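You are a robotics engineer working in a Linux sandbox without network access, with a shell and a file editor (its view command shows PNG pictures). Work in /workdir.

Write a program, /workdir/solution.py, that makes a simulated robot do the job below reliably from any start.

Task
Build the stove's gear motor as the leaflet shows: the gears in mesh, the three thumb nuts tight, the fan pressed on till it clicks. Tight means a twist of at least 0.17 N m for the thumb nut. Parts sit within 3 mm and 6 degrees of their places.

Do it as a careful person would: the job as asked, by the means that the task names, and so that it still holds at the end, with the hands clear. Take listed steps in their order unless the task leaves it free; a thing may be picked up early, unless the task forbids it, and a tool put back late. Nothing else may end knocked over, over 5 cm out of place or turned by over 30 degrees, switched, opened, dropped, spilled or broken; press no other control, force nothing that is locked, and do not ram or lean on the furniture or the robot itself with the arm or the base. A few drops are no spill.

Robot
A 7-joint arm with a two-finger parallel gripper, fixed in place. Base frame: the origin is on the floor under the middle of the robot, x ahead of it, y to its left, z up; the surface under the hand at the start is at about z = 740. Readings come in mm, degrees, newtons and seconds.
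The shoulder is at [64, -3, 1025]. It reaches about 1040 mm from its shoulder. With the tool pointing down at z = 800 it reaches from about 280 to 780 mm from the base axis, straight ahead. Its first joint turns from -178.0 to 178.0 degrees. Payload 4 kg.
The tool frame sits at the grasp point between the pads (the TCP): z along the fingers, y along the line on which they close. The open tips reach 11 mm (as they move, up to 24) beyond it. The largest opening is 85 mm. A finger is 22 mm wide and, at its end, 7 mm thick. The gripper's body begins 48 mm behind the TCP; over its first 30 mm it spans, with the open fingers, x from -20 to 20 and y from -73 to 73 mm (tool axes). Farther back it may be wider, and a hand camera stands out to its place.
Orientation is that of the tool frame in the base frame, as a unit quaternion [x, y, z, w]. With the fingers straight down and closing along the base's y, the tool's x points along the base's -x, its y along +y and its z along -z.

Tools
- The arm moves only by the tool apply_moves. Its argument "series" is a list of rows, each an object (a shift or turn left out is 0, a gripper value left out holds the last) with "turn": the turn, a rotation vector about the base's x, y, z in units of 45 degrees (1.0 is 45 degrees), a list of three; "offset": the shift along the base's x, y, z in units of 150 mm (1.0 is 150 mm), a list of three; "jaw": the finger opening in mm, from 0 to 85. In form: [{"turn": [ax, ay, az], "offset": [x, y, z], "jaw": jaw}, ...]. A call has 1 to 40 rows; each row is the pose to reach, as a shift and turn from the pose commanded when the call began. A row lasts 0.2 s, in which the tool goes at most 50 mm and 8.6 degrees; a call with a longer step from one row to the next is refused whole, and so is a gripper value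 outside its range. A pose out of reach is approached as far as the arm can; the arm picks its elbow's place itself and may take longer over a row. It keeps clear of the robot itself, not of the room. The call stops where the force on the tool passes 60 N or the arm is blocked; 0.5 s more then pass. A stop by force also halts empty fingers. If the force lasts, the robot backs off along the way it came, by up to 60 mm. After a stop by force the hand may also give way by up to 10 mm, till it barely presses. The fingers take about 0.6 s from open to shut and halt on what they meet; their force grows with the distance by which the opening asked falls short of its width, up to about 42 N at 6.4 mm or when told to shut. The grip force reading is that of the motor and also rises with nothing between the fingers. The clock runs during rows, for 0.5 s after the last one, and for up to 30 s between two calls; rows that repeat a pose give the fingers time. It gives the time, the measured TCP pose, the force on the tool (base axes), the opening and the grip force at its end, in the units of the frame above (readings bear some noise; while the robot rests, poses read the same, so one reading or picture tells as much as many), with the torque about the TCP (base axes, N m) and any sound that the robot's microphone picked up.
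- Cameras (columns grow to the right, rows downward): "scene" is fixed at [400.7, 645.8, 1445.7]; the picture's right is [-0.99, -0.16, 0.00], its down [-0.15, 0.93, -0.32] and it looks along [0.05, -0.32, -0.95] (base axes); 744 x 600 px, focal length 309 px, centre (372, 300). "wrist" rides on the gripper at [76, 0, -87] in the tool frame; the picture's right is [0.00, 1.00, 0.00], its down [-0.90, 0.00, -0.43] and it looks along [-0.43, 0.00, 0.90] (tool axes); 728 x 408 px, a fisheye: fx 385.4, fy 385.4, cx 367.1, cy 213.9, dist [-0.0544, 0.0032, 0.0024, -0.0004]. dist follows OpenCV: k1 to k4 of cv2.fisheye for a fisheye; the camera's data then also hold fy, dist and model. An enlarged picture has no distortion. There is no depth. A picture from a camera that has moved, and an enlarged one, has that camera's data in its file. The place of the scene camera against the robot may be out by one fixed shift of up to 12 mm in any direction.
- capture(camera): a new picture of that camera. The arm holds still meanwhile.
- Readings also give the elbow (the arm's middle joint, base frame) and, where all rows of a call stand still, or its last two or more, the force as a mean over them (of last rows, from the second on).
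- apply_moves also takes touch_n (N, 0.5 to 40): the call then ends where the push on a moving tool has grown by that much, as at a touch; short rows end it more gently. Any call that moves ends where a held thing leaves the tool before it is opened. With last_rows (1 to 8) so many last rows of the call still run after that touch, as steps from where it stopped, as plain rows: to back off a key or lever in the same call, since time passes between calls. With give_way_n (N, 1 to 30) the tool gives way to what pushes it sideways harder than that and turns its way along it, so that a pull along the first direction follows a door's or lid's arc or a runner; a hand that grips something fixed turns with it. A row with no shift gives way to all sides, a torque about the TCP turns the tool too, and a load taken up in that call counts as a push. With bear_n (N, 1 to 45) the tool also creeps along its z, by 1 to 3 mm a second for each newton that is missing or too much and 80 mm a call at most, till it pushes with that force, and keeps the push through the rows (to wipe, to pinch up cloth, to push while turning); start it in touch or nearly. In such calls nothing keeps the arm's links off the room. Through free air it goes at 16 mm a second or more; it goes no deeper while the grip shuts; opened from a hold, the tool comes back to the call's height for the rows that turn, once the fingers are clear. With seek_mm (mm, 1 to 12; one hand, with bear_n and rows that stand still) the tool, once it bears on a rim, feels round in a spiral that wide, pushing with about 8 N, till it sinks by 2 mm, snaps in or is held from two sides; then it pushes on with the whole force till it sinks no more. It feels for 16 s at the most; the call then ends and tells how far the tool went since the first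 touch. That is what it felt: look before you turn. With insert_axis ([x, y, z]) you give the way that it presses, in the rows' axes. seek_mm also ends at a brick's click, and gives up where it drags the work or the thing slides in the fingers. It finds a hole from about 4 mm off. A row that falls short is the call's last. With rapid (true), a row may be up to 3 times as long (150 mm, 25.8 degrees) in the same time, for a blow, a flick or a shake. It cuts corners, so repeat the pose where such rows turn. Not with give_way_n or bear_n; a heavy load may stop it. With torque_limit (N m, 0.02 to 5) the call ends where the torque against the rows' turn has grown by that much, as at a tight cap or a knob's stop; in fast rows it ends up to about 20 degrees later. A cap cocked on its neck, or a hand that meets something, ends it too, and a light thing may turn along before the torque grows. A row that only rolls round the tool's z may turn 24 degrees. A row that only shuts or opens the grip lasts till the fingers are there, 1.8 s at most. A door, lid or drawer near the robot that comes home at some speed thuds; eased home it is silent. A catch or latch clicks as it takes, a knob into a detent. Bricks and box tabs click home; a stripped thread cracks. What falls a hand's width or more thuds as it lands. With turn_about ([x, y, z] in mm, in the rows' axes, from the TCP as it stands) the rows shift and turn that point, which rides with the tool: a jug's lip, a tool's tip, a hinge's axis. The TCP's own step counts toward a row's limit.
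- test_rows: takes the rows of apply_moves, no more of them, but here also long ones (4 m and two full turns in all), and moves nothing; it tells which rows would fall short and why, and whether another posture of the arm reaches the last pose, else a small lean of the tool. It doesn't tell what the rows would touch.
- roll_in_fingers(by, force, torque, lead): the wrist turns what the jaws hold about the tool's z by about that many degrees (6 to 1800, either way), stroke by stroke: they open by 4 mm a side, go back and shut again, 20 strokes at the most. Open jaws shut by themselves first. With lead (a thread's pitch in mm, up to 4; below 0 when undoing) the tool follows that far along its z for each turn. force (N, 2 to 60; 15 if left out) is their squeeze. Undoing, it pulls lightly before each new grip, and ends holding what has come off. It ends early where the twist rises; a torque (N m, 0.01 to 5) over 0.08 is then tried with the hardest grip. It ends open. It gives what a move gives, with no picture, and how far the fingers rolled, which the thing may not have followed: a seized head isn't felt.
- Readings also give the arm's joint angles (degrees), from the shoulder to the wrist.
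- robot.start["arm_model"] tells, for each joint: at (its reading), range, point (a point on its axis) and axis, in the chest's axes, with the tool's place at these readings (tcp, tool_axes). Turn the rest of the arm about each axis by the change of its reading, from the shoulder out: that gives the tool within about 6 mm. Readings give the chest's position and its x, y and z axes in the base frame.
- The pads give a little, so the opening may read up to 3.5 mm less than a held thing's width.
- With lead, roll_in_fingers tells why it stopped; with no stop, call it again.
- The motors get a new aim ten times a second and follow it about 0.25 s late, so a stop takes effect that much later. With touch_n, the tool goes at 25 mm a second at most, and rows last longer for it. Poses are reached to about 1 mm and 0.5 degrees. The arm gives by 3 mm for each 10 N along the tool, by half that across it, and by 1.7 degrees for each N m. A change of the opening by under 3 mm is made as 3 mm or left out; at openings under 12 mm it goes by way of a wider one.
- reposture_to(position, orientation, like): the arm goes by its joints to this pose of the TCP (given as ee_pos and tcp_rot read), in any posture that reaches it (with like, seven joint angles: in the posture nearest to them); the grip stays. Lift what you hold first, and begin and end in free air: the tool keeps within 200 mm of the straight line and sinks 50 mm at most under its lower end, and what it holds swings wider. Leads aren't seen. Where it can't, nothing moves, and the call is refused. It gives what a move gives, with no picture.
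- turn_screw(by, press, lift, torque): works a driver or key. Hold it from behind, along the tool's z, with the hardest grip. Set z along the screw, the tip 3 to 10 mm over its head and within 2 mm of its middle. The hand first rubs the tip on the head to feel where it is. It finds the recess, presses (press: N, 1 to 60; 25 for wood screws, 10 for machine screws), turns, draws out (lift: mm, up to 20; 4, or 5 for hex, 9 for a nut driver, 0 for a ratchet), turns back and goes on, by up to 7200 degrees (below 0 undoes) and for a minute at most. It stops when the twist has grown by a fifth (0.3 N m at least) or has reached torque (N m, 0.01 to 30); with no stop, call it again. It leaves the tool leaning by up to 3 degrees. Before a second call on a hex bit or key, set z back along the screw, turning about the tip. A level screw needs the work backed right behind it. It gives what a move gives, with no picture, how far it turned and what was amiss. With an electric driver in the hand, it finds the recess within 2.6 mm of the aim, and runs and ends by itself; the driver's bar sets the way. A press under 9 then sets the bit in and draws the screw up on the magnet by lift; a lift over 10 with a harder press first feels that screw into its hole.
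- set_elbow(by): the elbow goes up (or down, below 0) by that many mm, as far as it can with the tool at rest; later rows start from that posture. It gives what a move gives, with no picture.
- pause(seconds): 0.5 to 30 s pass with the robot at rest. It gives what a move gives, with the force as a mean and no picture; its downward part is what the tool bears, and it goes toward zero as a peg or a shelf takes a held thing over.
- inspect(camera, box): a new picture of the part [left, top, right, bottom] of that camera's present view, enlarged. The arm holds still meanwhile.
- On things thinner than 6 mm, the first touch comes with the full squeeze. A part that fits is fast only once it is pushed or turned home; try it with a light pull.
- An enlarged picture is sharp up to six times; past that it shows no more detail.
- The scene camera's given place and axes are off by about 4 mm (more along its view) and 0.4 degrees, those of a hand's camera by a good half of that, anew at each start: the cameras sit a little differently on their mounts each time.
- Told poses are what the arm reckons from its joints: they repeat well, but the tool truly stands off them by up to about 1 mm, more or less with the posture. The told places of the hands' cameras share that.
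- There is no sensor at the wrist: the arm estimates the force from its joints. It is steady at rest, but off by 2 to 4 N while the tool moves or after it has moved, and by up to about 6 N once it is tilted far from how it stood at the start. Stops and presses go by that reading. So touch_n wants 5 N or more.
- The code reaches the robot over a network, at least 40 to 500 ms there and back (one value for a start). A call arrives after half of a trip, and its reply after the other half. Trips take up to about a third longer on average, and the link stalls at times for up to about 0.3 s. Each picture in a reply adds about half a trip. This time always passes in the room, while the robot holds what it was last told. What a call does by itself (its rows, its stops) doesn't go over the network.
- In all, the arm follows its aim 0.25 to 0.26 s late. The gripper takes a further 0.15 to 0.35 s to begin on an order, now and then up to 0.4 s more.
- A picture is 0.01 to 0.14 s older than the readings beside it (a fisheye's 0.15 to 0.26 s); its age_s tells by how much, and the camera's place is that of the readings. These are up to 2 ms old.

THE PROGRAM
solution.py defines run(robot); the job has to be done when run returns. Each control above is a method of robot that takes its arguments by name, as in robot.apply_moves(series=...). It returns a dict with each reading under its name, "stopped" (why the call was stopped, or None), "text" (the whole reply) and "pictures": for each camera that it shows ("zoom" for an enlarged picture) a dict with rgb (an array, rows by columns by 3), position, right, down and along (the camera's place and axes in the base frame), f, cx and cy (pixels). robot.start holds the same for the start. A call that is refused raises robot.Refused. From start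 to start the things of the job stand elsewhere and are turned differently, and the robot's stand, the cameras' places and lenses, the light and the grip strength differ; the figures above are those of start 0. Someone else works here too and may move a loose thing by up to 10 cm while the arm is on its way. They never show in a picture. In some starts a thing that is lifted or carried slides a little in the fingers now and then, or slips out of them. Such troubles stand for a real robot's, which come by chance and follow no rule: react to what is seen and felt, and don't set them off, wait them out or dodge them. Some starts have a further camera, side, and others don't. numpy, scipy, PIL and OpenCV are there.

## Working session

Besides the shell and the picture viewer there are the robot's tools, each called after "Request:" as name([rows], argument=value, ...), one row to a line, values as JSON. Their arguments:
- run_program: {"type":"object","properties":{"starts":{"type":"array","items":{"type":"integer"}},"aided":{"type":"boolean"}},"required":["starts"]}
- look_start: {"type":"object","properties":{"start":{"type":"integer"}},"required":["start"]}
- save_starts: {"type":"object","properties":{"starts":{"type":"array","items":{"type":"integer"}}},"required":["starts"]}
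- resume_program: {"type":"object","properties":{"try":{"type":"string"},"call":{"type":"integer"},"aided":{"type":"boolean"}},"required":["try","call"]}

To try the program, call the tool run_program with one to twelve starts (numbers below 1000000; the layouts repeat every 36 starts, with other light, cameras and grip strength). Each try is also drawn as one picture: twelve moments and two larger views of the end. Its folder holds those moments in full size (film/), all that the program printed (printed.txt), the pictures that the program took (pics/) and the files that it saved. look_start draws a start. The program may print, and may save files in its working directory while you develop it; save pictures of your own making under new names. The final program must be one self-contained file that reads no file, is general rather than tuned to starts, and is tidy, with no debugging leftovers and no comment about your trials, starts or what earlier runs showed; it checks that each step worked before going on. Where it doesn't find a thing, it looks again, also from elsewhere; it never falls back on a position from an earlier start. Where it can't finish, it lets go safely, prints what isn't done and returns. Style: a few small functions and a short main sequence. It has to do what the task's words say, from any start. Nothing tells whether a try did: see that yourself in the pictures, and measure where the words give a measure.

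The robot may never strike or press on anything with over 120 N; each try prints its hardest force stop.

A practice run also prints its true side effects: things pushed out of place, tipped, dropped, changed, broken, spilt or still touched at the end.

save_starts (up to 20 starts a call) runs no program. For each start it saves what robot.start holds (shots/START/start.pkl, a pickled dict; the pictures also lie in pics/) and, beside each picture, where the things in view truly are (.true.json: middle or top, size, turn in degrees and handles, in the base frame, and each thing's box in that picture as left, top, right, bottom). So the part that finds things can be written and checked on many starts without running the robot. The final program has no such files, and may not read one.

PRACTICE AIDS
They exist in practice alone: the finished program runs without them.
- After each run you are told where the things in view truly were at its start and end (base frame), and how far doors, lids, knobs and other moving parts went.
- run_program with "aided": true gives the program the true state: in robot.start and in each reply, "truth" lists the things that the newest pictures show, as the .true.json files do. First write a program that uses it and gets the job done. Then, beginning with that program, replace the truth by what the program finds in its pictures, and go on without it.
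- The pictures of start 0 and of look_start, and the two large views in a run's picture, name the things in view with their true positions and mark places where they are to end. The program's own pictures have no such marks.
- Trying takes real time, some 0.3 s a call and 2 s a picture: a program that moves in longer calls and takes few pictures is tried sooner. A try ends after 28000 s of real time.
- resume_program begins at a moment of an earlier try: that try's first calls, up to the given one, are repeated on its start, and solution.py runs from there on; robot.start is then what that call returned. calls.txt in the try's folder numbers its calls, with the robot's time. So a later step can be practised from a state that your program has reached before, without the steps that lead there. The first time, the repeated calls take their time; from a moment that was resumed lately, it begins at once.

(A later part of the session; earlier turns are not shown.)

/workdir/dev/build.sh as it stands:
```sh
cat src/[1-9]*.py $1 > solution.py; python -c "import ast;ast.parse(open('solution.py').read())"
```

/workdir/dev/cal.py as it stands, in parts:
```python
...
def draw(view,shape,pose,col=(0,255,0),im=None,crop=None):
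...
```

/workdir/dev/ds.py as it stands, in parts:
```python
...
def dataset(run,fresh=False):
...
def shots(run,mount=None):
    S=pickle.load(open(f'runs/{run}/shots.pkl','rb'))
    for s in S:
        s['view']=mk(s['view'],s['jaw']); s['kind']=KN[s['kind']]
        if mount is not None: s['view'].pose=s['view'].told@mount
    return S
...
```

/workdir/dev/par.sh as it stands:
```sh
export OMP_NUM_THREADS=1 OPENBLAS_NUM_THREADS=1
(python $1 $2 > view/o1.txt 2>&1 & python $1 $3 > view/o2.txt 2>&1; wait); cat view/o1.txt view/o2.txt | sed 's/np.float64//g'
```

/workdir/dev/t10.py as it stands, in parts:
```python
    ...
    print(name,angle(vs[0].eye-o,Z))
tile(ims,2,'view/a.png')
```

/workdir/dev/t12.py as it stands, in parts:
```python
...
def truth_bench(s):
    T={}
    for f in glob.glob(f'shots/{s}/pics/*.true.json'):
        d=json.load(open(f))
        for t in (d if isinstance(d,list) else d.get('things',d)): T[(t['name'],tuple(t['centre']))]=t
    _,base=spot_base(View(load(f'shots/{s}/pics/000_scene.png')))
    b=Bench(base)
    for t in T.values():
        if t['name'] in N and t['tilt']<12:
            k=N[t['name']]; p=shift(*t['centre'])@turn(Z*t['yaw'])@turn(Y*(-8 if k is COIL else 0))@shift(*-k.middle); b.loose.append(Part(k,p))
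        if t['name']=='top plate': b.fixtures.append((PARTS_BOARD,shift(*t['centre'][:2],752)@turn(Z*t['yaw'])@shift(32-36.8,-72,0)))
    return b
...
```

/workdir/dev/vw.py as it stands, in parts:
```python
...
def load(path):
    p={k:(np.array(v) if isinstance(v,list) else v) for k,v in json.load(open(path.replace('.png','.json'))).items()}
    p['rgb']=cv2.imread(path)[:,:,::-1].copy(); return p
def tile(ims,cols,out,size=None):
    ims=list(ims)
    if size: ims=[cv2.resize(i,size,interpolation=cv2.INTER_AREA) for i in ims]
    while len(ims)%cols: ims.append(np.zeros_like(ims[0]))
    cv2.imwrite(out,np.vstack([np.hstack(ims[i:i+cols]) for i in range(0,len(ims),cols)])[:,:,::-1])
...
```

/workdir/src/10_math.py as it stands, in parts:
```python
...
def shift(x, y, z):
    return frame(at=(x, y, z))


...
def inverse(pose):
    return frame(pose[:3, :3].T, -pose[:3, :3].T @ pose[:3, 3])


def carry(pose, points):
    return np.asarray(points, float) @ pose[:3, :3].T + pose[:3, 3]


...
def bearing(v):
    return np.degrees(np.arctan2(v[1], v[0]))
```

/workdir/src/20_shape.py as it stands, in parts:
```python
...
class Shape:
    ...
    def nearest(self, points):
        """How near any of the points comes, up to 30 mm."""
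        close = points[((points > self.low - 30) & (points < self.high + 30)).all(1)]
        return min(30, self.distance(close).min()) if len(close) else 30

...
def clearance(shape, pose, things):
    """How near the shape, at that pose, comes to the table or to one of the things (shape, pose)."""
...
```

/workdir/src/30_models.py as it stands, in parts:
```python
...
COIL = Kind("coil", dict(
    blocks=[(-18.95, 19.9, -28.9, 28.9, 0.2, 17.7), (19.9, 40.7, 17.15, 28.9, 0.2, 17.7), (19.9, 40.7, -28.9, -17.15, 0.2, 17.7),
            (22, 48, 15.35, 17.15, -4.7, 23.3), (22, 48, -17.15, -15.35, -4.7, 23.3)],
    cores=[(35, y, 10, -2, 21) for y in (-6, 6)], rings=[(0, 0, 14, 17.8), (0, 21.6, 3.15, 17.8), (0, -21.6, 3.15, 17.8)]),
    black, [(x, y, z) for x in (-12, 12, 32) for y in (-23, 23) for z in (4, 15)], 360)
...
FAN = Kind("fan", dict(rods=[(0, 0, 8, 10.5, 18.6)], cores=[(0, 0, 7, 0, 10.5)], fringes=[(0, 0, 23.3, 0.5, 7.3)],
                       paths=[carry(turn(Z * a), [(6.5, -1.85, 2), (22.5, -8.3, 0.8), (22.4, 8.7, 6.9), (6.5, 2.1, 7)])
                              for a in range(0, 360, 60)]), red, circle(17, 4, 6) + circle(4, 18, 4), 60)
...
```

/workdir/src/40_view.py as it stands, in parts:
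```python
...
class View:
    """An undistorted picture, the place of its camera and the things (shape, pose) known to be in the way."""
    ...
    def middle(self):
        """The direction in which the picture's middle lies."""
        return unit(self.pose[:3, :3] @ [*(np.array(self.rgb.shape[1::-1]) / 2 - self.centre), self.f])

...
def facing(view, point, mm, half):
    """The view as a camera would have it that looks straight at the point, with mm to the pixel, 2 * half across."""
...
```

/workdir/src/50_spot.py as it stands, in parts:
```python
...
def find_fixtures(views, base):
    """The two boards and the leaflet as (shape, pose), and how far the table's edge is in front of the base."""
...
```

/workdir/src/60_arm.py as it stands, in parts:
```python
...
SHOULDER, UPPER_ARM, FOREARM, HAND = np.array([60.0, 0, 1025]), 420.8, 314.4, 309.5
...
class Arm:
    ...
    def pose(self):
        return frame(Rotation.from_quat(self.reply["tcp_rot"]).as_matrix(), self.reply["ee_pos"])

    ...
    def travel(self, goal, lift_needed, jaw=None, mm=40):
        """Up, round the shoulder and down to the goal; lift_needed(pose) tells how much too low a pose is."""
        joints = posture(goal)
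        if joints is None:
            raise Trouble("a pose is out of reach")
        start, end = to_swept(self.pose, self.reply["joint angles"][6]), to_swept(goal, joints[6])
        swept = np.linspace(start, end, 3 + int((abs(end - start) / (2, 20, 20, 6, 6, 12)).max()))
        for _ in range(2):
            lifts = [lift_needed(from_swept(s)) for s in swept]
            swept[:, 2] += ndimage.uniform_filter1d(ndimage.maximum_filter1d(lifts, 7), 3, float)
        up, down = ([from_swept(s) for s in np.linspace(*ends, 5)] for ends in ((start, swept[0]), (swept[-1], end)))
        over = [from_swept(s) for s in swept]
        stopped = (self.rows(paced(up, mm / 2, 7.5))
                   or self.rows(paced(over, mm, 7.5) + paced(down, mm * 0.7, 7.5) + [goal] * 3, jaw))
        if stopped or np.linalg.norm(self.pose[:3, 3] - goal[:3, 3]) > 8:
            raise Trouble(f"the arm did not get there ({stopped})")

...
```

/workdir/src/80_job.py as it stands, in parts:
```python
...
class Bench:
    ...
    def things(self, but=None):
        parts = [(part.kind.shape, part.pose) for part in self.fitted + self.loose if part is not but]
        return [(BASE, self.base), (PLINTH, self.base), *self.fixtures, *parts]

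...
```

```bash
cd /workdir; cat > dev/t15.py <<'E'
src=open('dev/t12.py').read().split('for s in map')[0]; exec(src)
for s,name in [(2,'bridge'),(9,'nut'),(12,'coil'),(12,'nut'),(19,'nut'),(20,'bridge'),(21,'nut'),(24,'nut'),(25,'bush'),(25,'nut'),(26,'coil'),(26,'bridge'),(26,'nut'),(27,'nut'),(33,'nut'),(15,'bridge')]:
    b=truth_bench(s)
    for p in b.loose:
        if p.kind.name==name:
            near=sorted([(round(clearance(p.kind.shape,shift(0,0,0)@p.pose,[(sh,po)]) if 0 else sh.nearest(carry(inverse(po),carry(p.pose,p.kind.shape.hull))),1),getattr(next((q.kind for q in b.loose if q.pose is po),None),'name','fix')) for sh,po in b.things(p)])[:3]
            print(s,name,p.middle,p.pose[2,3].round(1),[n for n in near if n[0]<30],'r',int(np.linalg.norm((p.middle-SHOULDER)[:2])))
E
python dev/t15.py | sed 's/np.float64//g'; python - <<'E'
import json,glob
for f in glob.glob('/workdir/shots/25/pics/*.true.json'):
    d=json.load(open(f)); print(f)
    for t in (d if isinstance(d,list) else d.get('things',d)): print('  ',{k:v for k,v in t.items() if k in('name','centre','yaw','tilt','foot_top_z')})
E
```

```text
2 bridge [587. 269. 759.] 739.8 [((0.2), 'fix'), ((7.4), 'fix'), ((16.0), 'fix')] r 591
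9 nut [551. 226. 747.] 739.8 [((-4.9), 'fix'), ((8.9), 'fix')] r 540
9 nut [778. -58. 747.] 739.8 [] r 720
9 nut [618. -49. 747.] 739.8 [((28.7), 'fix')] r 560
12 coil [485. 217. 754.] 742.8 [((3.0), 'fix'), ((17.2), 'fix'), ((21.4), 'rotor')] r 477
12 nut [904.  40. 759.] 751.8 [((11.1), 'fix')] r 844
12 nut [689. -89. 747.] 739.8 [] r 635
12 nut [693. 224. 747.] 739.8 [((-4.9), 'fix'), ((10.6), 'fix'), ((26.4), 'top plate')] r 671
19 nut [ 310. -404.  747.] 739.8 [] r 475
19 nut [ 442. -250.  747.] 739.8 [((-4.9), 'fix'), ((23.3), 'coil')] r 456
20 bridge [554. 335. 759.] 739.8 [((0.2), 'fix'), ((8.6), 'fix'), ((24.0), 'fix')] r 596
21 nut [ 345. -234.  747.] 739.8 [((-4.9), 'fix')] r 368
21 nut [ 354. -325.  759.] 751.8 [((-0.1), 'fix')] r 438
24 nut [776. -73. 747.] 739.8 [] r 719
24 nut [524. 181. 747.] 739.8 [((-4.9), 'fix'), ((18.7), 'fix'), ((28.5), 'coil')] r 498
24 nut [771. 226. 747.] 739.8 [((18.4), 'fix')] r 746
25 bush [443. 431. 747.] 739.8 [((-3.7), 'fix'), ((19.2), 'fix')] r 576
25 nut [759. -58. 759.] 751.8 [((5.8), 'fix')] r 701
25 nut [599. 203. 747.] 739.8 [((-4.9), 'fix'), ((29.0), 'fix')] r 575
25 nut [633.  27. 759.] 751.8 [((-0.1), 'fix')] r 573
26 coil [611. 263. 773.] 761.8 [((-3.0), 'fix'), ((-1.2), 'fix')] r 610
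26 bridge [755. 245. 759.] 739.8 [((18.3), 'fix')] r 736
26 nut [588.  50. 747.] 739.8 [((-4.9), 'fix')] r 530
26 nut [ 865. -180.  747.] 739.8 [] r 824
27 nut [ 750. -141.  747.] 739.8 [((11.4), 'fix')] r 704
27 nut [670. -63. 747.] 739.8 [((1.7), 'fix')] r 613
27 nut [557.  92. 747.] 739.8 [((-4.9), 'fix'), ((24.9), 'fix')] r 505
33 nut [ 422. -114.  747.] 739.8 [((14.1), 'fix'), ((28.6), 'fix')] r 379
33 nut [ 444. -517.  747.] 739.8 [] r 644
33 nut [ 508. -186.  747.] 739.8 [((-4.9), 'fix'), ((16.2), 'fix')] r 485
15 bridge [ 568. -642.  766.] 746.8 [((21.0), 'fix')] r 818
/workdir/shots/25/pics/000_wrist.true.json
   {'name': 'flanged bush', 'centre': [443.0, 431.0, 747.0], 'yaw': 38.0, 'tilt': 0, 'foot_top_z': [740.0, 755.0]}
   {'name': 'output gear', 'centre': [344.0, 601.0, 781.0], 'yaw': 138.0, 'tilt': 0, 'foot_top_z': [740.0, 821.0]}
   {'name': 'brass gear', 'centre': [231.0, 380.0, 759.0], 'yaw': 2.0, 'tilt': 3, 'foot_top_z': [738.0, 779.0]}
   {'name': 'nylon gear', 'centre': [286.0, 663.0, 755.0], 'yaw': -179.0, 'tilt': 6, 'foot_top_z': [737.0, 772.0]}
   {'name': 'spacer sleeve', 'centre': [235.0, 533.0, 777.0], 'yaw': 43.0, 'tilt': 0, 'foot_top_z': [752.0, 803.0]}
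   {'name': 'spacer sleeve', 'centre': [197.0, 489.0, 777.0], 'yaw': 58.0, 'tilt': 0, 'foot_top_z': [752.0, 803.0]}
   {'name': 'spacer sleeve', 'centre': [525.0, 548.0, 765.0], 'yaw': -44.0, 'tilt': 0, 'foot_top_z': [740.0, 791.0]}
   {'name': 'motor rotor', 'centre': [605.0, 448.0, 780.0], 'yaw': -6.0, 'tilt': 0, 'foot_top_z': [740.0, 820.0]}
   {'name': 'top plate', 'centre': [776.0, 159.0, 775.0], 'yaw': -48.0, 'tilt': 0, 'foot_top_z': [764.0, 786.0]}
   {'name': 'motor coil', 'centre': [346.0, 287.0, 754.0], 'yaw': 45.0, 'tilt': 9, 'foot_top_z': [734.0, 773.0]}
   {'name': 'bearing bridge', 'centre': [496.0, 173.0, 759.0], 'yaw': -152.0, 'tilt': 0, 'foot_top_z': [740.0, 779.0]}
   {'name': 'thumb nut', 'centre': [759.0, -58.0, 759.0], 'yaw': -151.0, 'tilt': 0, 'foot_top_z': [752.0, 767.0]}
   {'name': 'thumb nut', 'centre': [599.0, 203.0, 747.0], 'yaw': 176.0, 'tilt': 0, 'foot_top_z': [740.0, 755.0]}
   {'name': 'thumb nut', 'centre': [633.0, 27.0, 759.0], 'yaw': 69.0, 'tilt': 0, 'foot_top_z': [752.0, 767.0]}
   {'name': 'cooling fan', 'centre': [849.0, 42.0, 762.0], 'yaw': 53.0, 'tilt': 0, 'foot_top_z': [752.0, 772.0]}
   {'name': 'peg board', 'centre': [268.0, 519.0, 761.0], 'yaw': -40.0, 'tilt': 0, 'foot_top_z': [740.0, 782.0]}
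/workdir/shots/25/pics/000_scene.true.json
   {'name': 'flanged bush', 'centre': [443.0, 431.0, 747.0], 'yaw': 38.0, 'tilt': 0, 'foot_top_z': [740.0, 755.0]}
   {'name': 'output gear', 'centre': [344.0, 601.0, 781.0], 'yaw': 138.0, 'tilt': 0, 'foot_top_z': [740.0, 821.0]}
   {'name': 'brass gear', 'centre': [231.0, 380.0, 759.0], 'yaw': 2.0, 'tilt': 3, 'foot_top_z': [738.0, 779.0]}
   {'name': 'nylon gear', 'centre': [286.0, 663.0, 755.0], 'yaw': -179.0, 'tilt': 6, 'foot_top_z': [737.0, 772.0]}
   {'name': 'spacer sleeve', 'centre': [235.0, 533.0, 777.0], 'yaw': 43.0, 'tilt': 0, 'foot_top_z': [752.0, 803.0]}
   {'name': 'spacer sleeve', 'centre': [197.0, 489.0, 777.0], 'yaw': 58.0, 'tilt': 0, 'foot_top_z': [752.0, 803.0]}
   {'name': 'spacer sleeve', 'centre': [525.0, 548.0, 765.0], 'yaw': -44.0, 'tilt': 0, 'foot_top_z': [740.0, 791.0]}
   {'name': 'motor rotor', 'centre': [605.0, 448.0, 780.0], 'yaw': -6.0, 'tilt': 0, 'foot_top_z': [740.0, 820.0]}
   {'name': 'top plate', 'centre': [776.0, 159.0, 775.0], 'yaw': -48.0, 'tilt': 0, 'foot_top_z': [764.0, 786.0]}
   {'name': 'motor coil', 'centre': [346.0, 287.0, 754.0], 'yaw': 45.0, 'tilt': 9, 'foot_top_z': [734.0, 773.0]}
   {'name': 'bearing bridge', 'centre': [496.0, 173.0, 759.0], 'yaw': -152.0, 'tilt': 0, 'foot_top_z': [740.0, 779.0]}
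   {'name': 'thumb nut', 'centre': [759.0, -58.0, 759.0], 'yaw': -151.0, 'tilt': 0, 'foot_top_z': [752.0, 767.0]}
   {'name': 'thumb nut', 'centre': [599.0, 203.0, 747.0], 'yaw': 176.0, 'tilt': 0, 'foot_top_z': [740.0, 755.0]}
   {'name': 'thumb nut', 'centre': [633.0, 27.0, 759.0], 'yaw': 69.0, 'tilt': 0, 'foot_top_z': [752.0, 767.0]}
   {'name': 'cooling fan', 'centre': [849.0, 42.0, 762.0], 'yaw': 53.0, 'tilt': 0, 'foot_top_z': [752.0, 772.0]}
   {'name': 'peg board', 'centre': [268.0, 519.0, 761.0], 'yaw': -40.0, 'tilt': 0, 'foot_top_z': [740.0, 782.0]}
```

```bash
cd /workdir; cat > dev/t15.py <<'E'
src=open('dev/t12.py').read().split('for s in map')[0]; exec(src)
for s,name in [(2,'bridge'),(9,'nut'),(12,'coil'),(12,'nut'),(19,'nut'),(20,'bridge'),(21,'nut'),(24,'nut'),(25,'bush'),(25,'nut'),(26,'coil'),(26,'bridge'),(26,'nut'),(27,'nut'),(33,'nut'),(15,'bridge')]:
    b=truth_bench(s)
    for p in b.loose:
        if p.kind.name==name:
            for i,(sh,po) in enumerate(b.things(p)[:3]):
                d=sh.nearest(carry(inverse(po),carry(p.pose,p.kind.shape.hull)))
                if d<4: print(s,name,['base','plinth','board'][i],round(d,1),carry(inverse(po),p.middle),p.pose[2,3].round())
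E
python dev/t15.py | sed 's/np.float64//g'
```

```text
2 bridge board 0.2 [-134.5    69.88    7.  ] 740.0
9 nut board -4.9 [-142.63  -42.11   -5.  ] 740.0
12 coil plinth 3.0 [  32.27 -108.83  -10.  ] 743.0
12 nut board -4.9 [-118.08   34.37   -5.  ] 740.0
19 nut board -4.9 [-116.89 -102.13   -5.  ] 740.0
20 bridge board 0.2 [-153.59   93.21    7.  ] 740.0
21 nut board -4.9 [-134.2 -129.    -5. ] 740.0
21 nut board -0.1 [ -43.2 -120.     7. ] 752.0
24 nut board -4.9 [-116.12  -36.19   -5.  ] 740.0
25 bush plinth -3.7 [-88.25 -44.49 -17.  ] 740.0
25 nut board -4.9 [-146.33  -30.09   -5.  ] 740.0
25 nut board -0.1 [   7.21 -122.59    7.  ] 752.0
26 coil base -1.2 [49.27 54.95  9.  ] 762.0
26 coil plinth -3.0 [49.27 54.95  9.  ] 762.0
26 nut board -4.9 [-145.62  -77.43   -5.  ] 740.0
27 nut board 1.7 [  44.32 -153.67   -5.  ] 740.0
27 nut board -4.9 [-144.03 -117.38   -5.  ] 740.0
33 nut board -4.9 [-120.2  -10.    -5. ] 740.0
```

```bash
cd /workdir; cat > dev/t15.py <<'E'
src=open('dev/t12.py').read().split('for s in map')[0]; exec(src)
for r in ('011_start21','011_start27','011_start2','013_start24','013_start25','013_start12','013_start33'):
    if not os.path.exists(f'runs/{r}/data.pkl'): continue
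    D=dataset(r); F,front=find_fixtures(D['survey'],D['base']); b=truth_bench(int(r.split('start')[1]))
    print(r,front,F[1][1][:3,3],bearing(F[1][1][:3,0]).round(1),'harness',b.fixtures[0][1][:3,3],bearing(b.fixtures[0][1][:3,0]).round(1))
    for t in D['truth']:
        if t['name'] in('thumb nut','top plate'): print('   ',t['name'],carry(inverse(F[1][1]),t['centre']),t['foot_top_z'])
E
ls runs | tail -30; python dev/t15.py | sed 's/np.float64//g'
```

```text
002_start1
004_start7
005_start7
006_start25
007_start11
008_start11
009_start24
010_start24
011_start0
011_start10
011_start13
011_start2
011_start21
011_start22
011_start27
011_start29
011_start31
011_start35
011_start4
011_start7
012_start24
012_start5
012_start8
013_start12
013_start3
013_start8
014_start23
014_start3
014_start5
011_start21 234 [ 475.07 -403.55  752.  ] -90.4 harness [ 474.  -368.2  752. ] -90.0
    top plate [-30.99  70.74  23.  ] [764.0, 786.0]
    thumb nut [-168.74 -131.12   -5.  ] [740.0, 755.0]
    thumb nut [ -77.8  -121.55    7.  ] [752.0, 767.0]
    thumb nut [-181.7    23.81   -2.  ] [732.0, 769.0]
011_start27 236 [767.55  55.24 752.  ] -42.6 harness [742.39  79.62 752.  ] -43.0
    top plate [-29.68  72.89  23.  ] [764.0, 786.0]
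    thumb nut [ 119.85 -156.39   -5.  ] [740.0, 755.0]
    thumb nut [   8.16 -153.07   -5.  ] [740.0, 755.0]
    thumb nut [-179.91 -115.38   -5.  ] [740.0, 755.0]
011_start2 234 [655.57  98.79 752.  ] -45.0 harness [632.69 124.48 752.  ] -45.0
    top plate [-29.59  73.97  23.  ] [764.0, 786.0]
    thumb nut [151.49 -19.25  -2.  ] [732.0, 769.0]
    thumb nut [ 170.69 -182.58   -5.  ] [740.0, 755.0]
    thumb nut [ 89.29 -68.79   7.  ] [752.0, 767.0]
013_start12 234 [794.48 100.89 752.  ] -37.6 harness [764.89 124.22 752.  ] -38.0
    top plate [-32.32  72.41  23.  ] [764.0, 786.0]
    thumb nut [123.94  18.49   7.  ] [752.0, 767.0]
    thumb nut [  32.13 -214.83   -5.  ] [740.0, 755.0]
    thumb nut [-155.49   35.73   -5.  ] [740.0, 755.0]
```

```bash
cd /workdir; sed -i 's/shift(32-36.8,-72,0)/shift(31,-72,0)/' dev/t12.py; time sh dev/par.sh dev/t12.py "2 9 12 15 19 20 11 29" "21 24 25 26 27 33 30 23"
```

```text
2 9s [('bridge', 'NONE', 591, None)]
9 2s []
12 8s [('coil', 'NONE', 477, None), ('nut', 'rest', 844, ((-22.5), 25)), ('nut', 'rest', 671, ((7.5), 25)), ('fan', 'rest', 836, ((-22.5), 16))]
15 2s [('bridge', 'NONE', 818, None)]
19 5s [('nut', 'NONE', 456, None)]
20 4s [('bush', 'rest', 587, ((-45.0), 24)), ('bridge', 'NONE', 596, None)]
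11 3s [('coil', 'rest', 513, ((30.0), 59.7)), ('nut', 'rest', 722, ((-7.5), 25))]
29 3s [('coil', 'rest', 431, ((30.0), 59.7)), ('nut', 'rest', 730, ((-7.5), 25))]
21 8s []
24 4s [('nut', 'rest', 746, ((-7.5), 25))]
25 3s [('bush', 'NONE', 576, None)]
26 5s [('coil', 'NONE', 610, None), ('bridge', 'NONE', 736, None), ('nut', 'rest', 824, ((-22.5), 25))]
27 3s [('fan', 'rest', 823, ((-22.5), 16))]
33 3s []
30 4s [('bridge', 'rest', 632, ((22.5), 20)), ('nut', 'rest', 787, ((-15.0), 25))]
23 3s [('bridge', 'rest', 878, ((52.5), 20)), ('nut', 'rest', 545, ((0.0), 25))]
real	0m44.720s
user	1m23.770s
sys	0m0.353s
```

```bash
cd /workdir; sh dev/build.sh dev/r1.py; echo ok
```

```text
ok
```

Request:
run_program(starts=[5,8,18], aided=true)

```text
start 5: the program ran to its end; ended at 9 s after 1 calls; force stops 0; side effects: none; picture: runs/015_start5/film.png
truly, at the start (base frame, mm): flanged bush middle [303.0, 349.0, 747.0], turned 174.0 degrees; output gear middle [256.0, 694.0, 781.0], turned 29.0 degrees; brass gear middle [314.0, 526.0, 770.0], turned -60.0 degrees; nylon gear middle [503.0, 533.0, 753.0], turned -150.0 degrees; spacer sleeve middle [416.0, 236.0, 765.0], turned 109.0 degrees; spacer sleeve middle [119.0, 520.0, 765.0], turned -123.0 degrees; spacer sleeve middle [474.0, 594.0, 765.0], turned 45.0 degrees; motor rotor middle [210.0, 486.0, 792.0], turned 26.0 degrees; top plate middle [811.0, 154.0, 775.0], turned -47.0 degrees; motor coil middle [501.0, 66.0, 754.0], turned -43.0 degrees; bearing bridge middle [652.0, 42.0, 766.0], turned -35.0 degrees; thumb nut middle [612.0, -40.0, 747.0], turned 106.0 degrees; thumb nut middle [819.0, -93.0, 747.0], turned 81.0 degrees; thumb nut middle [758.0, -63.0, 759.0], turned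 108.0 degrees; cooling fan middle [653.0, -94.0, 750.0], turned -51.0 degrees
truly, at the end (base frame, mm): flanged bush middle [303.0, 349.0, 747.0], turned 174.0 degrees; output gear middle [256.0, 694.0, 781.0], turned 29.0 degrees; brass gear middle [314.0, 526.0, 770.0], turned -60.0 degrees; nylon gear middle [503.0, 533.0, 753.0], turned -150.0 degrees; spacer sleeve middle [416.0, 236.0, 765.0], turned 109.0 degrees; spacer sleeve middle [119.0, 520.0, 765.0], turned -123.0 degrees; spacer sleeve middle [474.0, 594.0, 765.0], turned 45.0 degrees; motor rotor middle [210.0, 486.0, 792.0], turned 26.0 degrees; top plate middle [811.0, 154.0, 775.0], turned -47.0 degrees; motor coil middle [501.0, 66.0, 754.0], turned -43.0 degrees; bearing bridge middle [652.0, 42.0, 766.0], turned -35.0 degrees; thumb nut middle [612.0, -40.0, 747.0], turned 106.0 degrees; thumb nut middle [819.0, -93.0, 747.0], turned 81.0 degrees; thumb nut middle [758.0, -63.0, 759.0], turned 108.0 degrees; cooling fan middle [653.0, -94.0, 750.0], turned -51.0 degrees; peg board middle [307.0, 513.0, 761.0], turned -45.0 degrees
FAILED '<' not supported between instances of 'type' and 'int'

start 8: the program ran to its end; ended at 9 s after 1 calls; force stops 0; side effects: none; picture: runs/015_start8/film.png
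truly, at the start (base frame, mm): flanged bush middle [402.0, 398.0, 747.0], turned -114.0 degrees; output gear middle [112.0, 392.0, 781.0], turned 3.0 degrees; brass gear middle [558.0, 374.0, 758.0], turned 168.0 degrees; nylon gear middle [417.0, 552.0, 753.0], turned -115.0 degrees; spacer sleeve middle [341.0, 445.0, 777.0], turned 87.0 degrees; spacer sleeve middle [471.0, 401.0, 765.0], turned -116.0 degrees; spacer sleeve middle [205.0, 301.0, 765.0], turned 31.0 degrees; motor rotor middle [283.0, 204.0, 780.0], turned 63.0 degrees; top plate middle [748.0, 108.0, 775.0], turned -44.0 degrees; motor coil middle [854.0, -27.0, 765.0], turned -151.0 degrees; bearing bridge middle [525.0, 111.0, 759.0], turned 73.0 degrees; thumb nut middle [696.0, 260.0, 747.0], turned 144.0 degrees; thumb nut middle [710.0, -215.0, 747.0], turned -143.0 degrees; thumb nut middle [773.0, -153.0, 747.0], turned -164.0 degrees; cooling fan middle [713.0, -95.0, 762.0], turned -1.0 degrees; parts board middle [720.0, 35.0, 752.0], turned -44.0 degrees
truly, at the end (base frame, mm): flanged bush middle [402.0, 398.0, 747.0], turned -114.0 degrees; output gear middle [112.0, 392.0, 781.0], turned 3.0 degrees; brass gear middle [558.0, 374.0, 758.0], turned 168.0 degrees; nylon gear middle [417.0, 552.0, 753.0], turned -115.0 degrees; spacer sleeve middle [341.0, 445.0, 777.0], turned 87.0 degrees; spacer sleeve middle [471.0, 401.0, 765.0], turned -116.0 degrees; spacer sleeve middle [205.0, 301.0, 765.0], turned 31.0 degrees; motor rotor middle [283.0, 204.0, 780.0], turned 63.0 degrees; top plate middle [748.0, 108.0, 775.0], turned -44.0 degrees; motor coil middle [854.0, -27.0, 765.0], turned -151.0 degrees; bearing bridge middle [525.0, 111.0, 759.0], turned 73.0 degrees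; thumb nut middle [696.0, 260.0, 747.0], turned 144.0 degrees; thumb nut middle [710.0, -215.0, 747.0], turned -143.0 degrees; thumb nut middle [773.0, -153.0, 747.0], turned -164.0 degrees; cooling fan middle [713.0, -95.0, 762.0], turned -1.0 degrees; peg board middle [258.0, 452.0, 761.0], turned -38.0 degrees
FAILED '<' not supported between instances of 'type' and 'int'

start 18: the program ran to its end; ended at 6 s after 1 calls; force stops 0; side effects: none; picture: runs/015_start18/film.png
truly, at the start (base frame, mm): flanged bush middle [250.0, 657.0, 759.0], turned 133.0 degrees; output gear middle [37.0, 470.0, 781.0], turned -103.0 degrees; brass gear middle [276.0, 721.0, 758.0], turned 173.0 degrees; nylon gear middle [-9.0, 603.0, 753.0], turned -106.0 degrees; spacer sleeve middle [225.0, 443.0, 765.0], turned -45.0 degrees; spacer sleeve middle [-45.0, 666.0, 765.0], turned -94.0 degrees; spacer sleeve middle [414.0, 560.0, 765.0], turned 148.0 degrees; motor rotor middle [172.0, 309.0, 780.0], turned 128.0 degrees; top plate middle [597.0, 313.0, 775.0], turned -39.0 degrees; motor coil middle [434.0, 189.0, 766.0], turned 109.0 degrees; bearing bridge middle [451.0, 84.0, 759.0], turned -133.0 degrees; thumb nut middle [447.0, 26.0, 747.0], turned 58.0 degrees; thumb nut middle [688.0, 182.0, 759.0], turned 48.0 degrees; thumb nut middle [506.0, 233.0, 759.0], turned -51.0 degrees; cooling fan middle [630.0, 98.0, 762.0], turned -57.0 degrees
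truly, at the end (base frame, mm): flanged bush middle [250.0, 657.0, 759.0], turned 133.0 degrees; output gear middle [37.0, 470.0, 781.0], turned -103.0 degrees; brass gear middle [276.0, 721.0, 758.0], turned 173.0 degrees; nylon gear middle [-9.0, 603.0, 753.0], turned -106.0 degrees; spacer sleeve middle [225.0, 443.0, 765.0], turned -45.0 degrees; spacer sleeve middle [-45.0, 666.0, 765.0], turned -94.0 degrees; spacer sleeve middle [414.0, 560.0, 765.0], turned 148.0 degrees; motor rotor middle [172.0, 309.0, 780.0], turned 128.0 degrees; top plate middle [597.0, 313.0, 775.0], turned -39.0 degrees; motor coil middle [434.0, 189.0, 766.0], turned 109.0 degrees; bearing bridge middle [451.0, 84.0, 759.0], turned -133.0 degrees; thumb nut middle [447.0, 26.0, 747.0], turned 58.0 degrees; thumb nut middle [688.0, 182.0, 759.0], turned 48.0 degrees; thumb nut middle [506.0, 233.0, 759.0], turned -51.0 degrees; cooling fan middle [630.0, 98.0, 762.0], turned -57.0 degrees; peg board middle [115.0, 677.0, 761.0], turned -41.0 degrees
FAILED '<' not supported between instances of 'type' and 'int'
```

```bash
cd /workdir; sed -i 's/ndimage.maximum_filter1d(lifts, 7), 3, float)/ndimage.maximum_filter1d(lifts, 7), 3, output=float)/' src/60_arm.py; sh dev/build.sh dev/r1.py
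```

```text
(no output)
```

Request:
run_program(starts=[18], aided=true)

```text
start 18: the program ran to its end; ended at 1373 s after 407 calls; force stops 0; side effects: none; picture: runs/016_start18/film.png
truly, at the start (base frame, mm): flanged bush middle [250.0, 657.0, 759.0], turned 133.0 degrees; output gear middle [37.0, 470.0, 781.0], turned -103.0 degrees; brass gear middle [276.0, 721.0, 758.0], turned 173.0 degrees; nylon gear middle [-9.0, 603.0, 753.0], turned -106.0 degrees; spacer sleeve middle [225.0, 443.0, 765.0], turned -45.0 degrees; spacer sleeve middle [-45.0, 666.0, 765.0], turned -94.0 degrees; spacer sleeve middle [414.0, 560.0, 765.0], turned 148.0 degrees; motor rotor middle [172.0, 309.0, 780.0], turned 128.0 degrees; top plate middle [597.0, 313.0, 775.0], turned -39.0 degrees; motor coil middle [434.0, 189.0, 766.0], turned 109.0 degrees; bearing bridge middle [451.0, 84.0, 759.0], turned -133.0 degrees; thumb nut middle [447.0, 26.0, 747.0], turned 58.0 degrees; thumb nut middle [688.0, 182.0, 759.0], turned 48.0 degrees; thumb nut middle [506.0, 233.0, 759.0], turned -51.0 degrees; cooling fan middle [630.0, 98.0, 762.0], turned -57.0 degrees
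truly, at the end (base frame, mm): output gear middle [294.0, 498.0, 807.0], turned -134.0 degrees; brass gear middle [319.0, 473.0, 796.0], turned -164.0 degrees; nylon gear middle [345.0, 447.0, 801.0], turned -140.0 degrees; spacer sleeve middle [338.0, 393.0, 789.0], turned -134.0 degrees; spacer sleeve middle [400.0, 455.0, 789.0], turned 150.0 degrees; motor rotor middle [369.0, 424.0, 835.0], turned 104.0 degrees; top plate middle [320.0, 472.0, 826.0], turned -45.0 degrees; motor coil middle [379.0, 414.0, 839.0], turned -45.0 degrees; bearing bridge middle [369.0, 424.0, 842.0], turned -45.0 degrees; thumb nut middle [263.0, 529.0, 830.0], turned 147.0 degrees; thumb nut middle [338.0, 392.0, 865.0], turned 95.0 degrees; thumb nut middle [400.0, 454.0, 865.0], turned 18.0 degrees; cooling fan middle [369.0, 424.0, 876.0], turned 0.0 degrees; gear motor leaflet middle [623.0, 623.0, 873.0], turned -46.0 degrees; parts board middle [576.0, 238.0, 752.0], turned -39.0 degrees; peg board middle [115.0, 677.0, 761.0], turned -41.0 degrees
a part slipped from the fingers; looking again
```

```bash
cd /workdir; cut -c1-230 runs/016_start18/log.txt
```

```text
base (293.7 498.2 764.0) -45.07 mount (2.3 -0.24 1.9)
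== step 0 bush t 115.30
pick bush grip (0.00 0.00 11.0) 0.00 share (0.80 0.79 0.67 0.78) moved 0.12 tilt 0.00 z 752.00
 sight share 0.70 slid (-0.10 -1.0 -0.00) (0.00 -0.10 0.00) host (-0.31 -0.35 0.00)
  above off (0.45 -0.11 10.7) F -0.50 jaw 24.00 
  lowered off (0.45 0.19 6.7) F -0.10 jaw 24.00 
  held press 
  touch 6.52
  pressed 20 (-0.29 -0.11 6.4) 
  pressed 32 (-0.29 -0.21 6.3) 
  pressed 44 (0.51 1.3 -0.08) 
 seated share 0.64 off (0.00 -0.00 -0.28) tilt 0.01
== step 1 output gear t 167.80
pick output gear grip (0.00 0.00 45.0) 0.00 share (0.82 0.79 0.79) moved 0.21 tilt 0.00 z 740.00
 sight share 0.46 slid (0.75 -0.20 0.01) (-0.03 0.10 -0.22) host (-0.21 0.10 -0.00)
  above off (0.17 -0.35 15.6) F -1.60 jaw 11.60 
  lowered off (0.92 -0.04 1.8) F 6.00 jaw 11.60 
  sought off (0.61 -0.10 1.6) F 6.30 jaw 11.60 the tool went since the first touch: [0.0, -0.6, -0.1]
  sought off (0.92 -0.04 1.6) F 8.40 jaw 11.60 the tool went since the first touch: [0.1, 0.3, 0.0]
  sought off (0.57 -0.24 1.6) F 6.20 jaw 11.60 the tool went since the first touch: [-0.1, -0.4, 0.0]
  sought off (2.7 1.6 1.6) F 5.30 jaw 11.60 the tool went since the first touch: [-0.5, 3.2, 0.1]
  sought off (3.5 -0.73 1.4) F 6.50 jaw 11.60 the tool went since the first touch: [2.5, -0.7, -0.2]
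 seated share 0.77 off (0.03 0.04 -0.17) tilt 0.07
== step 2 brass gear t 285.90
pick brass gear grip (0.00 0.00 27.0) -7.50 share (0.79 0.78 0.83 0.80) moved 0.14 tilt 0.00 z 740.00
 sight share 0.69 slid (0.27 0.35 0.02) (-0.02 0.12 0.05) host (0.06 -0.17 -0.00)
  above off (-0.44 -0.61 44.9) F -0.70 jaw 13.50 
  lowered off (-0.04 -0.11 0.45) F 5.70 jaw 13.50 
 seated share 0.75 off (0.11 -0.03 -0.28) tilt 0.01
== step 3 nylon gear t 325.70
pick nylon gear grip (0.00 0.00 21.5) 0.00 share (0.75 0.72 0.76 0.68) moved 0.22 tilt 0.00 z 740.00
 sight share 0.58 slid (-0.91 0.58 -0.02) (0.02 0.02 0.05) host (-0.00 -0.37 0.00)
  above off (-0.21 0.17 36.9) F -0.80 jaw 14.00 
  lowered off (0.01 0.18 6.3) F 0.50 jaw 14.00 
  twisted off (0.20 0.06 -0.25) F 4.50 jaw 14.00 
 seated share 0.52 off (-0.13 0.27 -0.35) tilt 0.14
== step 4 sleeve t 371.80
pick sleeve grip (0.00 0.00 42.0) 0.00 share (0.85 0.80 0.84 0.80) moved 0.23 tilt 0.00 z 740.00
 sight share 0.59 slid (-0.19 0.03 -0.01) (0.01 0.04 -0.00) host (-0.30 -0.47 -0.00)
  above off (0.15 0.07 69.6) F 0.90 jaw 15.90 
  lowered off (-0.25 -0.63 0.03) F 4.30 jaw 15.90 
 seated share 0.77 off (0.07 -0.09 0.44) tilt 0.10
== step 5 sleeve t 409.80
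pick sleeve grip (0.00 0.00 42.0) 0.00 share (0.84 0.86 0.82 0.79) moved 0.10 tilt 0.00 z 740.00
 sight share 0.69 slid (0.09 0.18 -0.00) (0.03 -0.01 0.00) host (-0.10 -0.02 0.00)
  above off (-0.33 0.16 104.5) F -0.30 jaw 15.90 
  lowered off (0.49 -0.06 -0.07) F 6.50 jaw 15.90 
 seated share 0.70 off (0.00 0.00 -0.24) tilt 0.01
== step 6 sleeve t 452.50
pick sleeve grip (0.00 0.00 42.0) 0.00 share (0.76 0.78 0.75) moved 0.12 tilt 0.00 z 740.00
 sight share 0.67 slid (-0.35 -0.35 -0.01) (0.07 0.02 -0.00) host (-0.12 -0.14 0.00)
  above off (-0.20 0.31 104.1) F 0.70 jaw 15.70 
  lowered off (0.44 0.21 0.16) F 7.10 jaw 15.70 
 seated share 0.69 off (-0.00 0.02 -0.84) tilt 0.02
== step 7 top plate t 495.20
pick top plate grip (66.0 0.00 4.0) 0.00 share (0.73 0.80 0.90 0.71) moved 0.11 tilt 0.00 z 764.00
 sight share 0.72 slid (0.07 1.4 0.12) (-0.13 0.19 -0.01) host (0.09 0.29 0.00)
  above off (0.39 -0.75 53.1) F -0.60 jaw 34.00 
  lowered off (0.03 0.45 0.21) F 4.70 jaw 34.00 
 seated share 0.73 off (0.09 0.27 -0.01) tilt 0.18
== step 8 rotor t 539.90
pick rotor grip (0.00 0.00 43.0) 0.00 share (0.76 0.73 0.73 0.74) moved 0.04 tilt 0.00 z 740.00
 sight share 0.82 slid (-0.73 0.10 -0.00) (0.04 0.15 -0.01) host (-0.35 0.11 -0.00)
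  above off (-0.25 -0.01 31.3) F -1.00 jaw 25.70 
  lowered off (0.17 -0.01 0.35) F 5.60 jaw 25.70 
 seated share 0.81 off (0.06 -0.05 -0.23) tilt 0.04
== step 9 coil t 580.60
pick coil grip (22.0 0.00 9.0) 0.00 share (0.84 0.80 0.82 0.81) moved 0.53 tilt 8.76 z 754.00
 sight share 0.85 slid (0.91 0.58 -0.05) (-0.10 0.32 0.12) host (-0.16 0.34 -0.00)
  above off (-0.17 0.38 48.1) F -2.50 jaw 58.10 
  lowered off (-0.24 -0.68 0.41) F 3.80 jaw 58.10 
 seated share 0.88 off (-0.06 0.46 0.37) tilt 0.16
== step 10 bridge t 624.20
pick bridge grip (0.00 0.00 30.5) 0.00 share (0.88 0.72 0.78) moved 0.10 tilt 0.00 z 740.00
 sight share 0.84 slid (1.3 0.44 -0.05) (0.03 0.11 0.02) host (-0.30 0.30 -0.00)
  above off (-0.18 -0.11 45.7) F -1.10 jaw 20.00 
  lowered off (-0.25 -0.19 -0.01) F 1.50 jaw 20.00 
 seated share 0.85 off (0.10 -0.05 0.46) tilt 0.09
== step 11 nut t 667.30
pick nut grip (0.00 0.00 9.7) 0.00 share (0.84 0.69 0.58) moved 0.12 tilt 0.00 z 740.00
 sight share 0.74 slid (0.77 0.07 0.01) (-0.00 0.04 0.03) host (-0.23 -0.15 0.00)
  above off (-0.30 0.21 10.1) F 0.80 jaw 24.80 
  lowered off (-0.25 0.01 6.1) F 1.40 jaw 24.80 
  roll -1.60 None fingers rolled: 920.0 | strokes: 6
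  roll -4.10 None fingers rolled: 900.0 | strokes: 6
  roll -4.90 the twist at the wrist rose to the torque asked for fingers rolled: 322.0 | strokes: 4 | stopped: the twist at the wrist rose to the torque asked for
 seated share 0.76 off (-0.02 0.02 0.33) tilt 0.02
== step 12 nut t 877.10
pick nut grip (0.00 0.00 9.7) 0.00 share (0.78 0.74 0.59 0.79) moved 0.15 tilt 0.00 z 752.00
 sight share 0.65 slid (0.03 0.04 0.00) (0.00 0.01 0.00) host (-0.27 0.45 0.00)
  above off (0.48 0.53 10.5) F 1.00 jaw 24.00 
  lowered off (-0.23 -0.23 4.4) F 1.40 jaw 24.00 
  roll -2.80 None fingers rolled: 920.0 | strokes: 6
  roll -5.90 None fingers rolled: 900.0 | strokes: 6
  roll -6.10 the twist at the wrist rose to the torque asked for fingers rolled: 312.0 | strokes: 4 | stopped: the twist at the wrist rose to the torque asked for
 seated share 0.81 off (0.09 -0.05 -0.70) tilt 0.05
== step 13 nut t 1081.90
pick nut grip (0.00 0.00 9.7) 0.00 share (0.76 0.75 0.69) moved 0.16 tilt 0.00 z 752.00
 sight share 0.70 slid (0.12 -0.09 0.01) (-0.00 0.02 0.00) host (-0.32 0.49 0.00)
  above off (0.15 0.26 9.9) F 0.30 jaw 24.80 
  lowered off (0.12 -0.10 6.1) F 0.00 jaw 24.80 
  roll -3.10 None fingers rolled: 930.0 | strokes: 6
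  roll -4.70 None fingers rolled: 900.0 | strokes: 6
  roll -5.80 the twist at the wrist rose to the torque asked for fingers rolled: 321.0 | strokes: 4 | stopped: the twist at the wrist rose to the torque asked for
 seated share 0.78 off (0.04 0.14 -0.70) tilt 0.06
== step 14 fan t 1288.30
pick fan grip (0.00 0.00 15.0) 0.00 share (0.80 0.72 0.74 0.71) moved 0.12 tilt 0.00 z 752.00
TROUBLE a part slipped from the fingers jaw 0.00
 found fan share 0.81 at (535.0 278.7 760.9) tilt 0.21
pick fan grip (0.00 0.00 15.0) 0.00 share (0.79 0.77 0.81) moved 0.49 tilt 0.00 z 752.00
 sight share 0.71 slid (0.34 0.52 0.01) (-0.00 0.02 0.06) host (-0.13 0.41 -0.00)
  above off (-0.09 -0.11 12.4) F 0.20 jaw 15.70 
  lowered off (-0.08 -0.33 7.4) F -1.60 jaw 15.70 
  held press 
  touch 3.38
  pressed 20 (0.38 0.08 3.2) 
  pressed 32 (0.58 0.38 3.1) 
  pressed 44 (0.68 -0.02 1.8) heard: snap
 seated share 0.77 off (0.05 0.08 0.57) tilt 0.01
```

View /workdir/runs/016_start18/film.png

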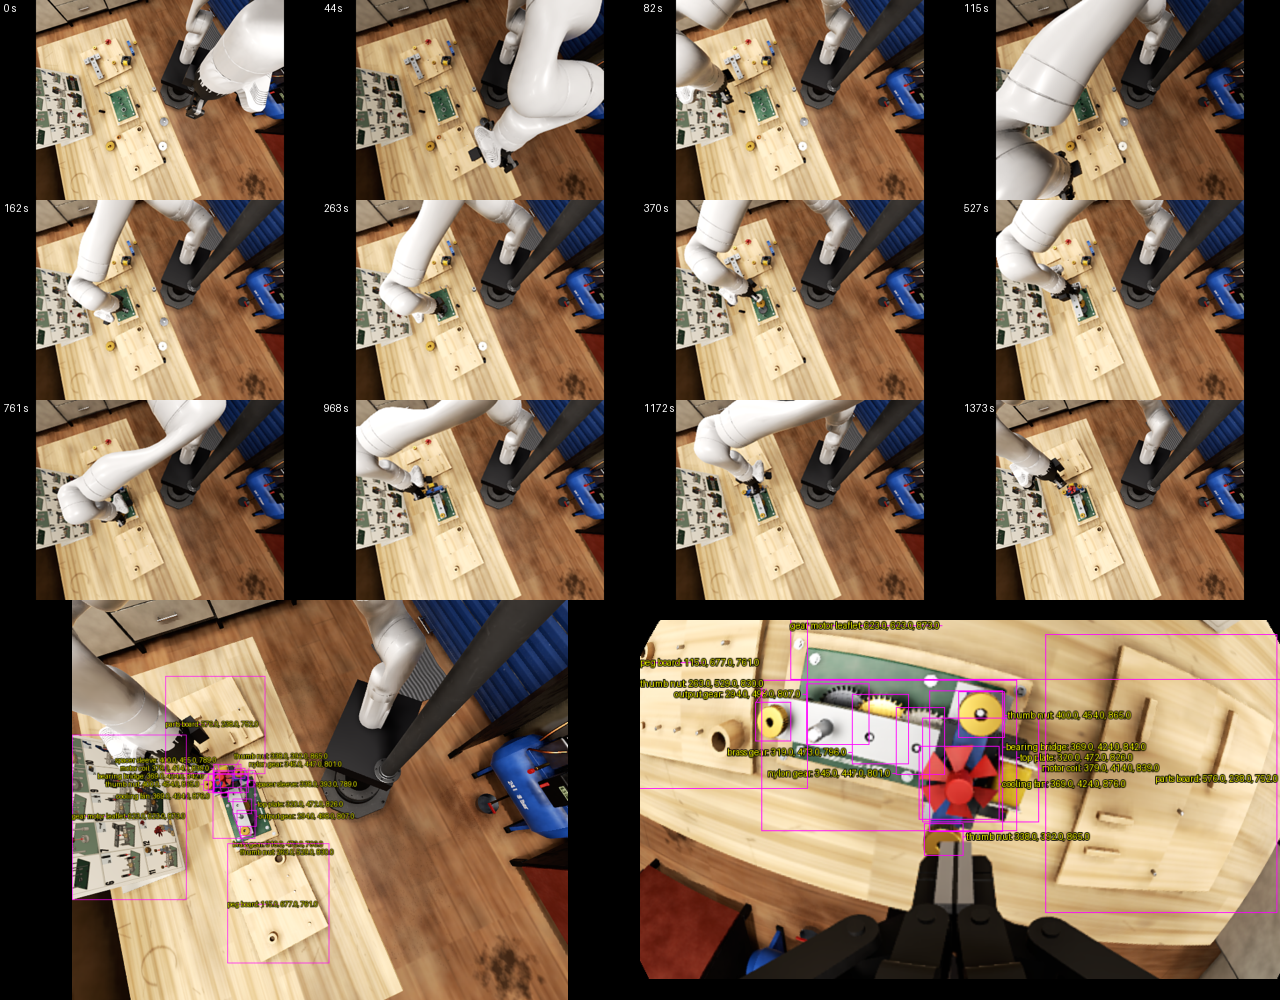

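```bash
cd /workdir; ls runs/016_start18 runs/016_start18/film; grep -n -i "heard\|snap\|click" -r runs/016_start18/calls.txt | cut -c1-200 | head; tail -32 runs/016_start18/calls.txt | cut -c1-200
```

```text
runs/016_start18:
again.pkl
calls.txt
data.pkl
film
film.png
log.txt
pics
printed.txt
shots.pkl
solution.py
states.pkl

runs/016_start18/film:
00_0s.png
01_44s.png
02_82s.png
03_115s.png
04_162s.png
05_263s.png
06_370s.png
07_527s.png
08_761s.png
09_968s.png
10_1172s.png
11_1373s.png
376 1320.6 s apply_moves
377 1320.8 s inspect
378 1322.0 s apply_moves
379 1324.9 s apply_moves
380 1326.1 s apply_moves
381 1327.3 s apply_moves
382 1328.5 s apply_moves
383 1330.4 s apply_moves
384 1332.0 s apply_moves
385 1336.4 s apply_moves
386 1336.5 s inspect
387 1338.6 s apply_moves
388 1340.2 s apply_moves
389 1341.9 s apply_moves
390 1343.9 s apply_moves
391 1345.4 s apply_moves
392 1347.8 s apply_moves
393 1350.2 s apply_moves
394 1351.1 s apply_moves
395 1352.7 s apply_moves
396 1354.2 s apply_moves
397 1355.4 s apply_moves
398 1356.6 s apply_moves
399 1357.8 s apply_moves
400 1359.1 s apply_moves
401 1361.5 s apply_moves
402 1363.7 s apply_moves
403 1366.0 s apply_moves
404 1368.2 s apply_moves
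405 1370.6 s apply_moves
406 1370.7 s inspect
407 1373.4 s apply_moves
```

```bash
cd /workdir
cat > dev/t15.py <<'E'
src=open('dev/t12.py').read().split('for s in map')[0]; exec(src)
ims=[]
for s,name in [(2,'bridge'),(12,'coil'),(19,'nut'),(20,'bridge'),(25,'bush'),(26,'coil'),(26,'bridge'),(15,'bridge')]:
    b=truth_bench(s)
    for p in b.loose:
        if p.kind.name==name and (name!='nut' or p.middle[0]>400):
            print(s,name,'rel base',carry(inverse(b.base),p.middle),'yaw',round(bearing((inverse(b.base)@p.pose)[:3,0])),'radial yaw',round(bearing(p.pose[:3,0])-bearing(p.middle-SHOULDER)), 'base bearing',round(bearing(b.base[:3,0])-bearing(carry(b.base,(105,0,0))-SHOULDER)), 'r',np.linalg.norm((carry(b.base,(105,0,0))-SHOULDER)[:2]).round())
            for n in ('scene',):
                v=View(load(f'shots/{s}/pics/000_{n}.png')); ims.append(cv2.putText(facing(v,p.middle,0.8,160).rgb.copy(),f'{s} {name}',(3,15),0,.5,(255,0,255),1))
tile(ims,4,'view/a.png')
E
python dev/t15.py | sed 's/np.float64//g'
```

```text
2 bridge rel base [163.69  45.88  -5.  ] yaw -157 radial yaw 132 base bearing -75 r 531.0
12 coil rel base [  32.27 -108.83  -10.  ] yaw -13 radial yaw -84 base bearing -68 r 605.0
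19 nut rel base [197.35 -64.44 -17.  ] yaw 77 radial yaw 18 base bearing -72 r 477.0
20 bridge rel base [164.75  66.37  -5.  ] yaw 31 radial yaw -47 base bearing -83 r 522.0
25 bush rel base [-88.25 -44.49 -17.  ] yaw 82 radial yaw -10 base bearing -75 r 643.0
26 coil rel base [49.27 54.95  9.  ] yaw 76 radial yaw 6 base bearing -62 r 583.0
26 bridge rel base [165.36 142.03  -5.  ] yaw 74 radial yaw 11 base bearing -62 r 583.0
15 bridge rel base [532.46  81.34   2.  ] yaw -118 radial yaw 202 base bearing -66 r 490.0
```

View /workdir/view/a.png

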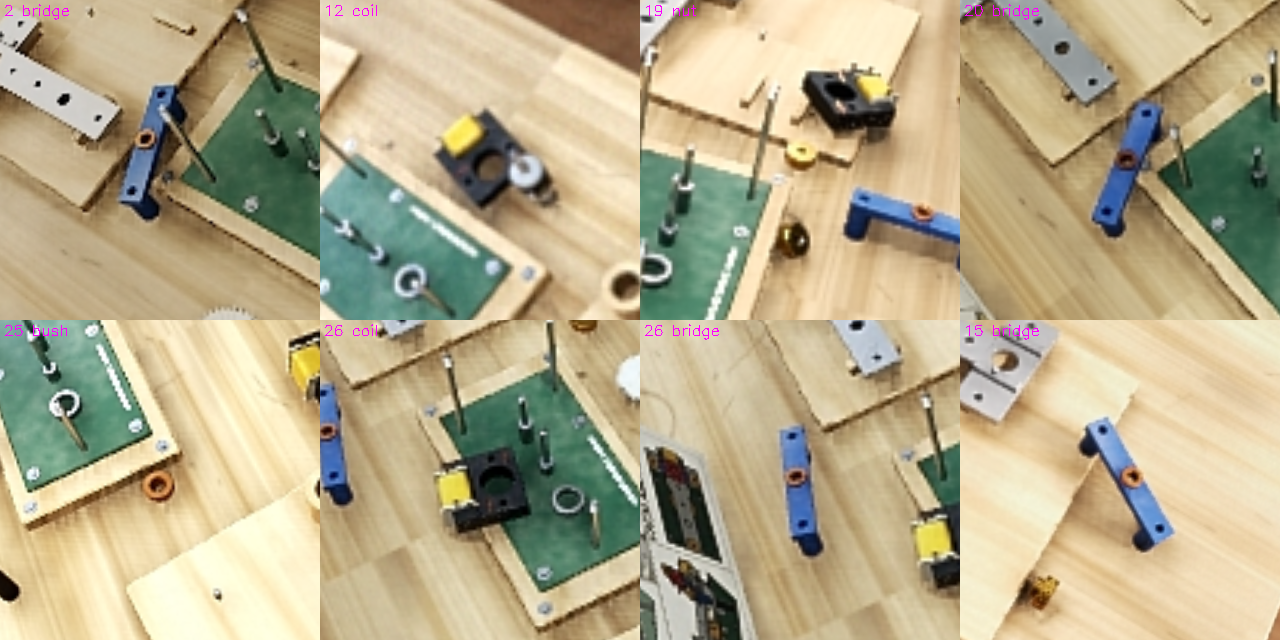

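```bash
cd /workdir; cat > dev/t15.py <<'E'
exec(open('dev/ds.py').read())
S=shots('016_start18'); ims=[]
for s in S:
    if s['kind'] in (COIL,FAN): ims.append(cv2.resize(draw(s['view'],s['kind'].shape,s['pose'],crop=420),(420,420)))
tile(ims[:6],3,'view/a.png')
E
python dev/t15.py
```

```text
(no output)
```

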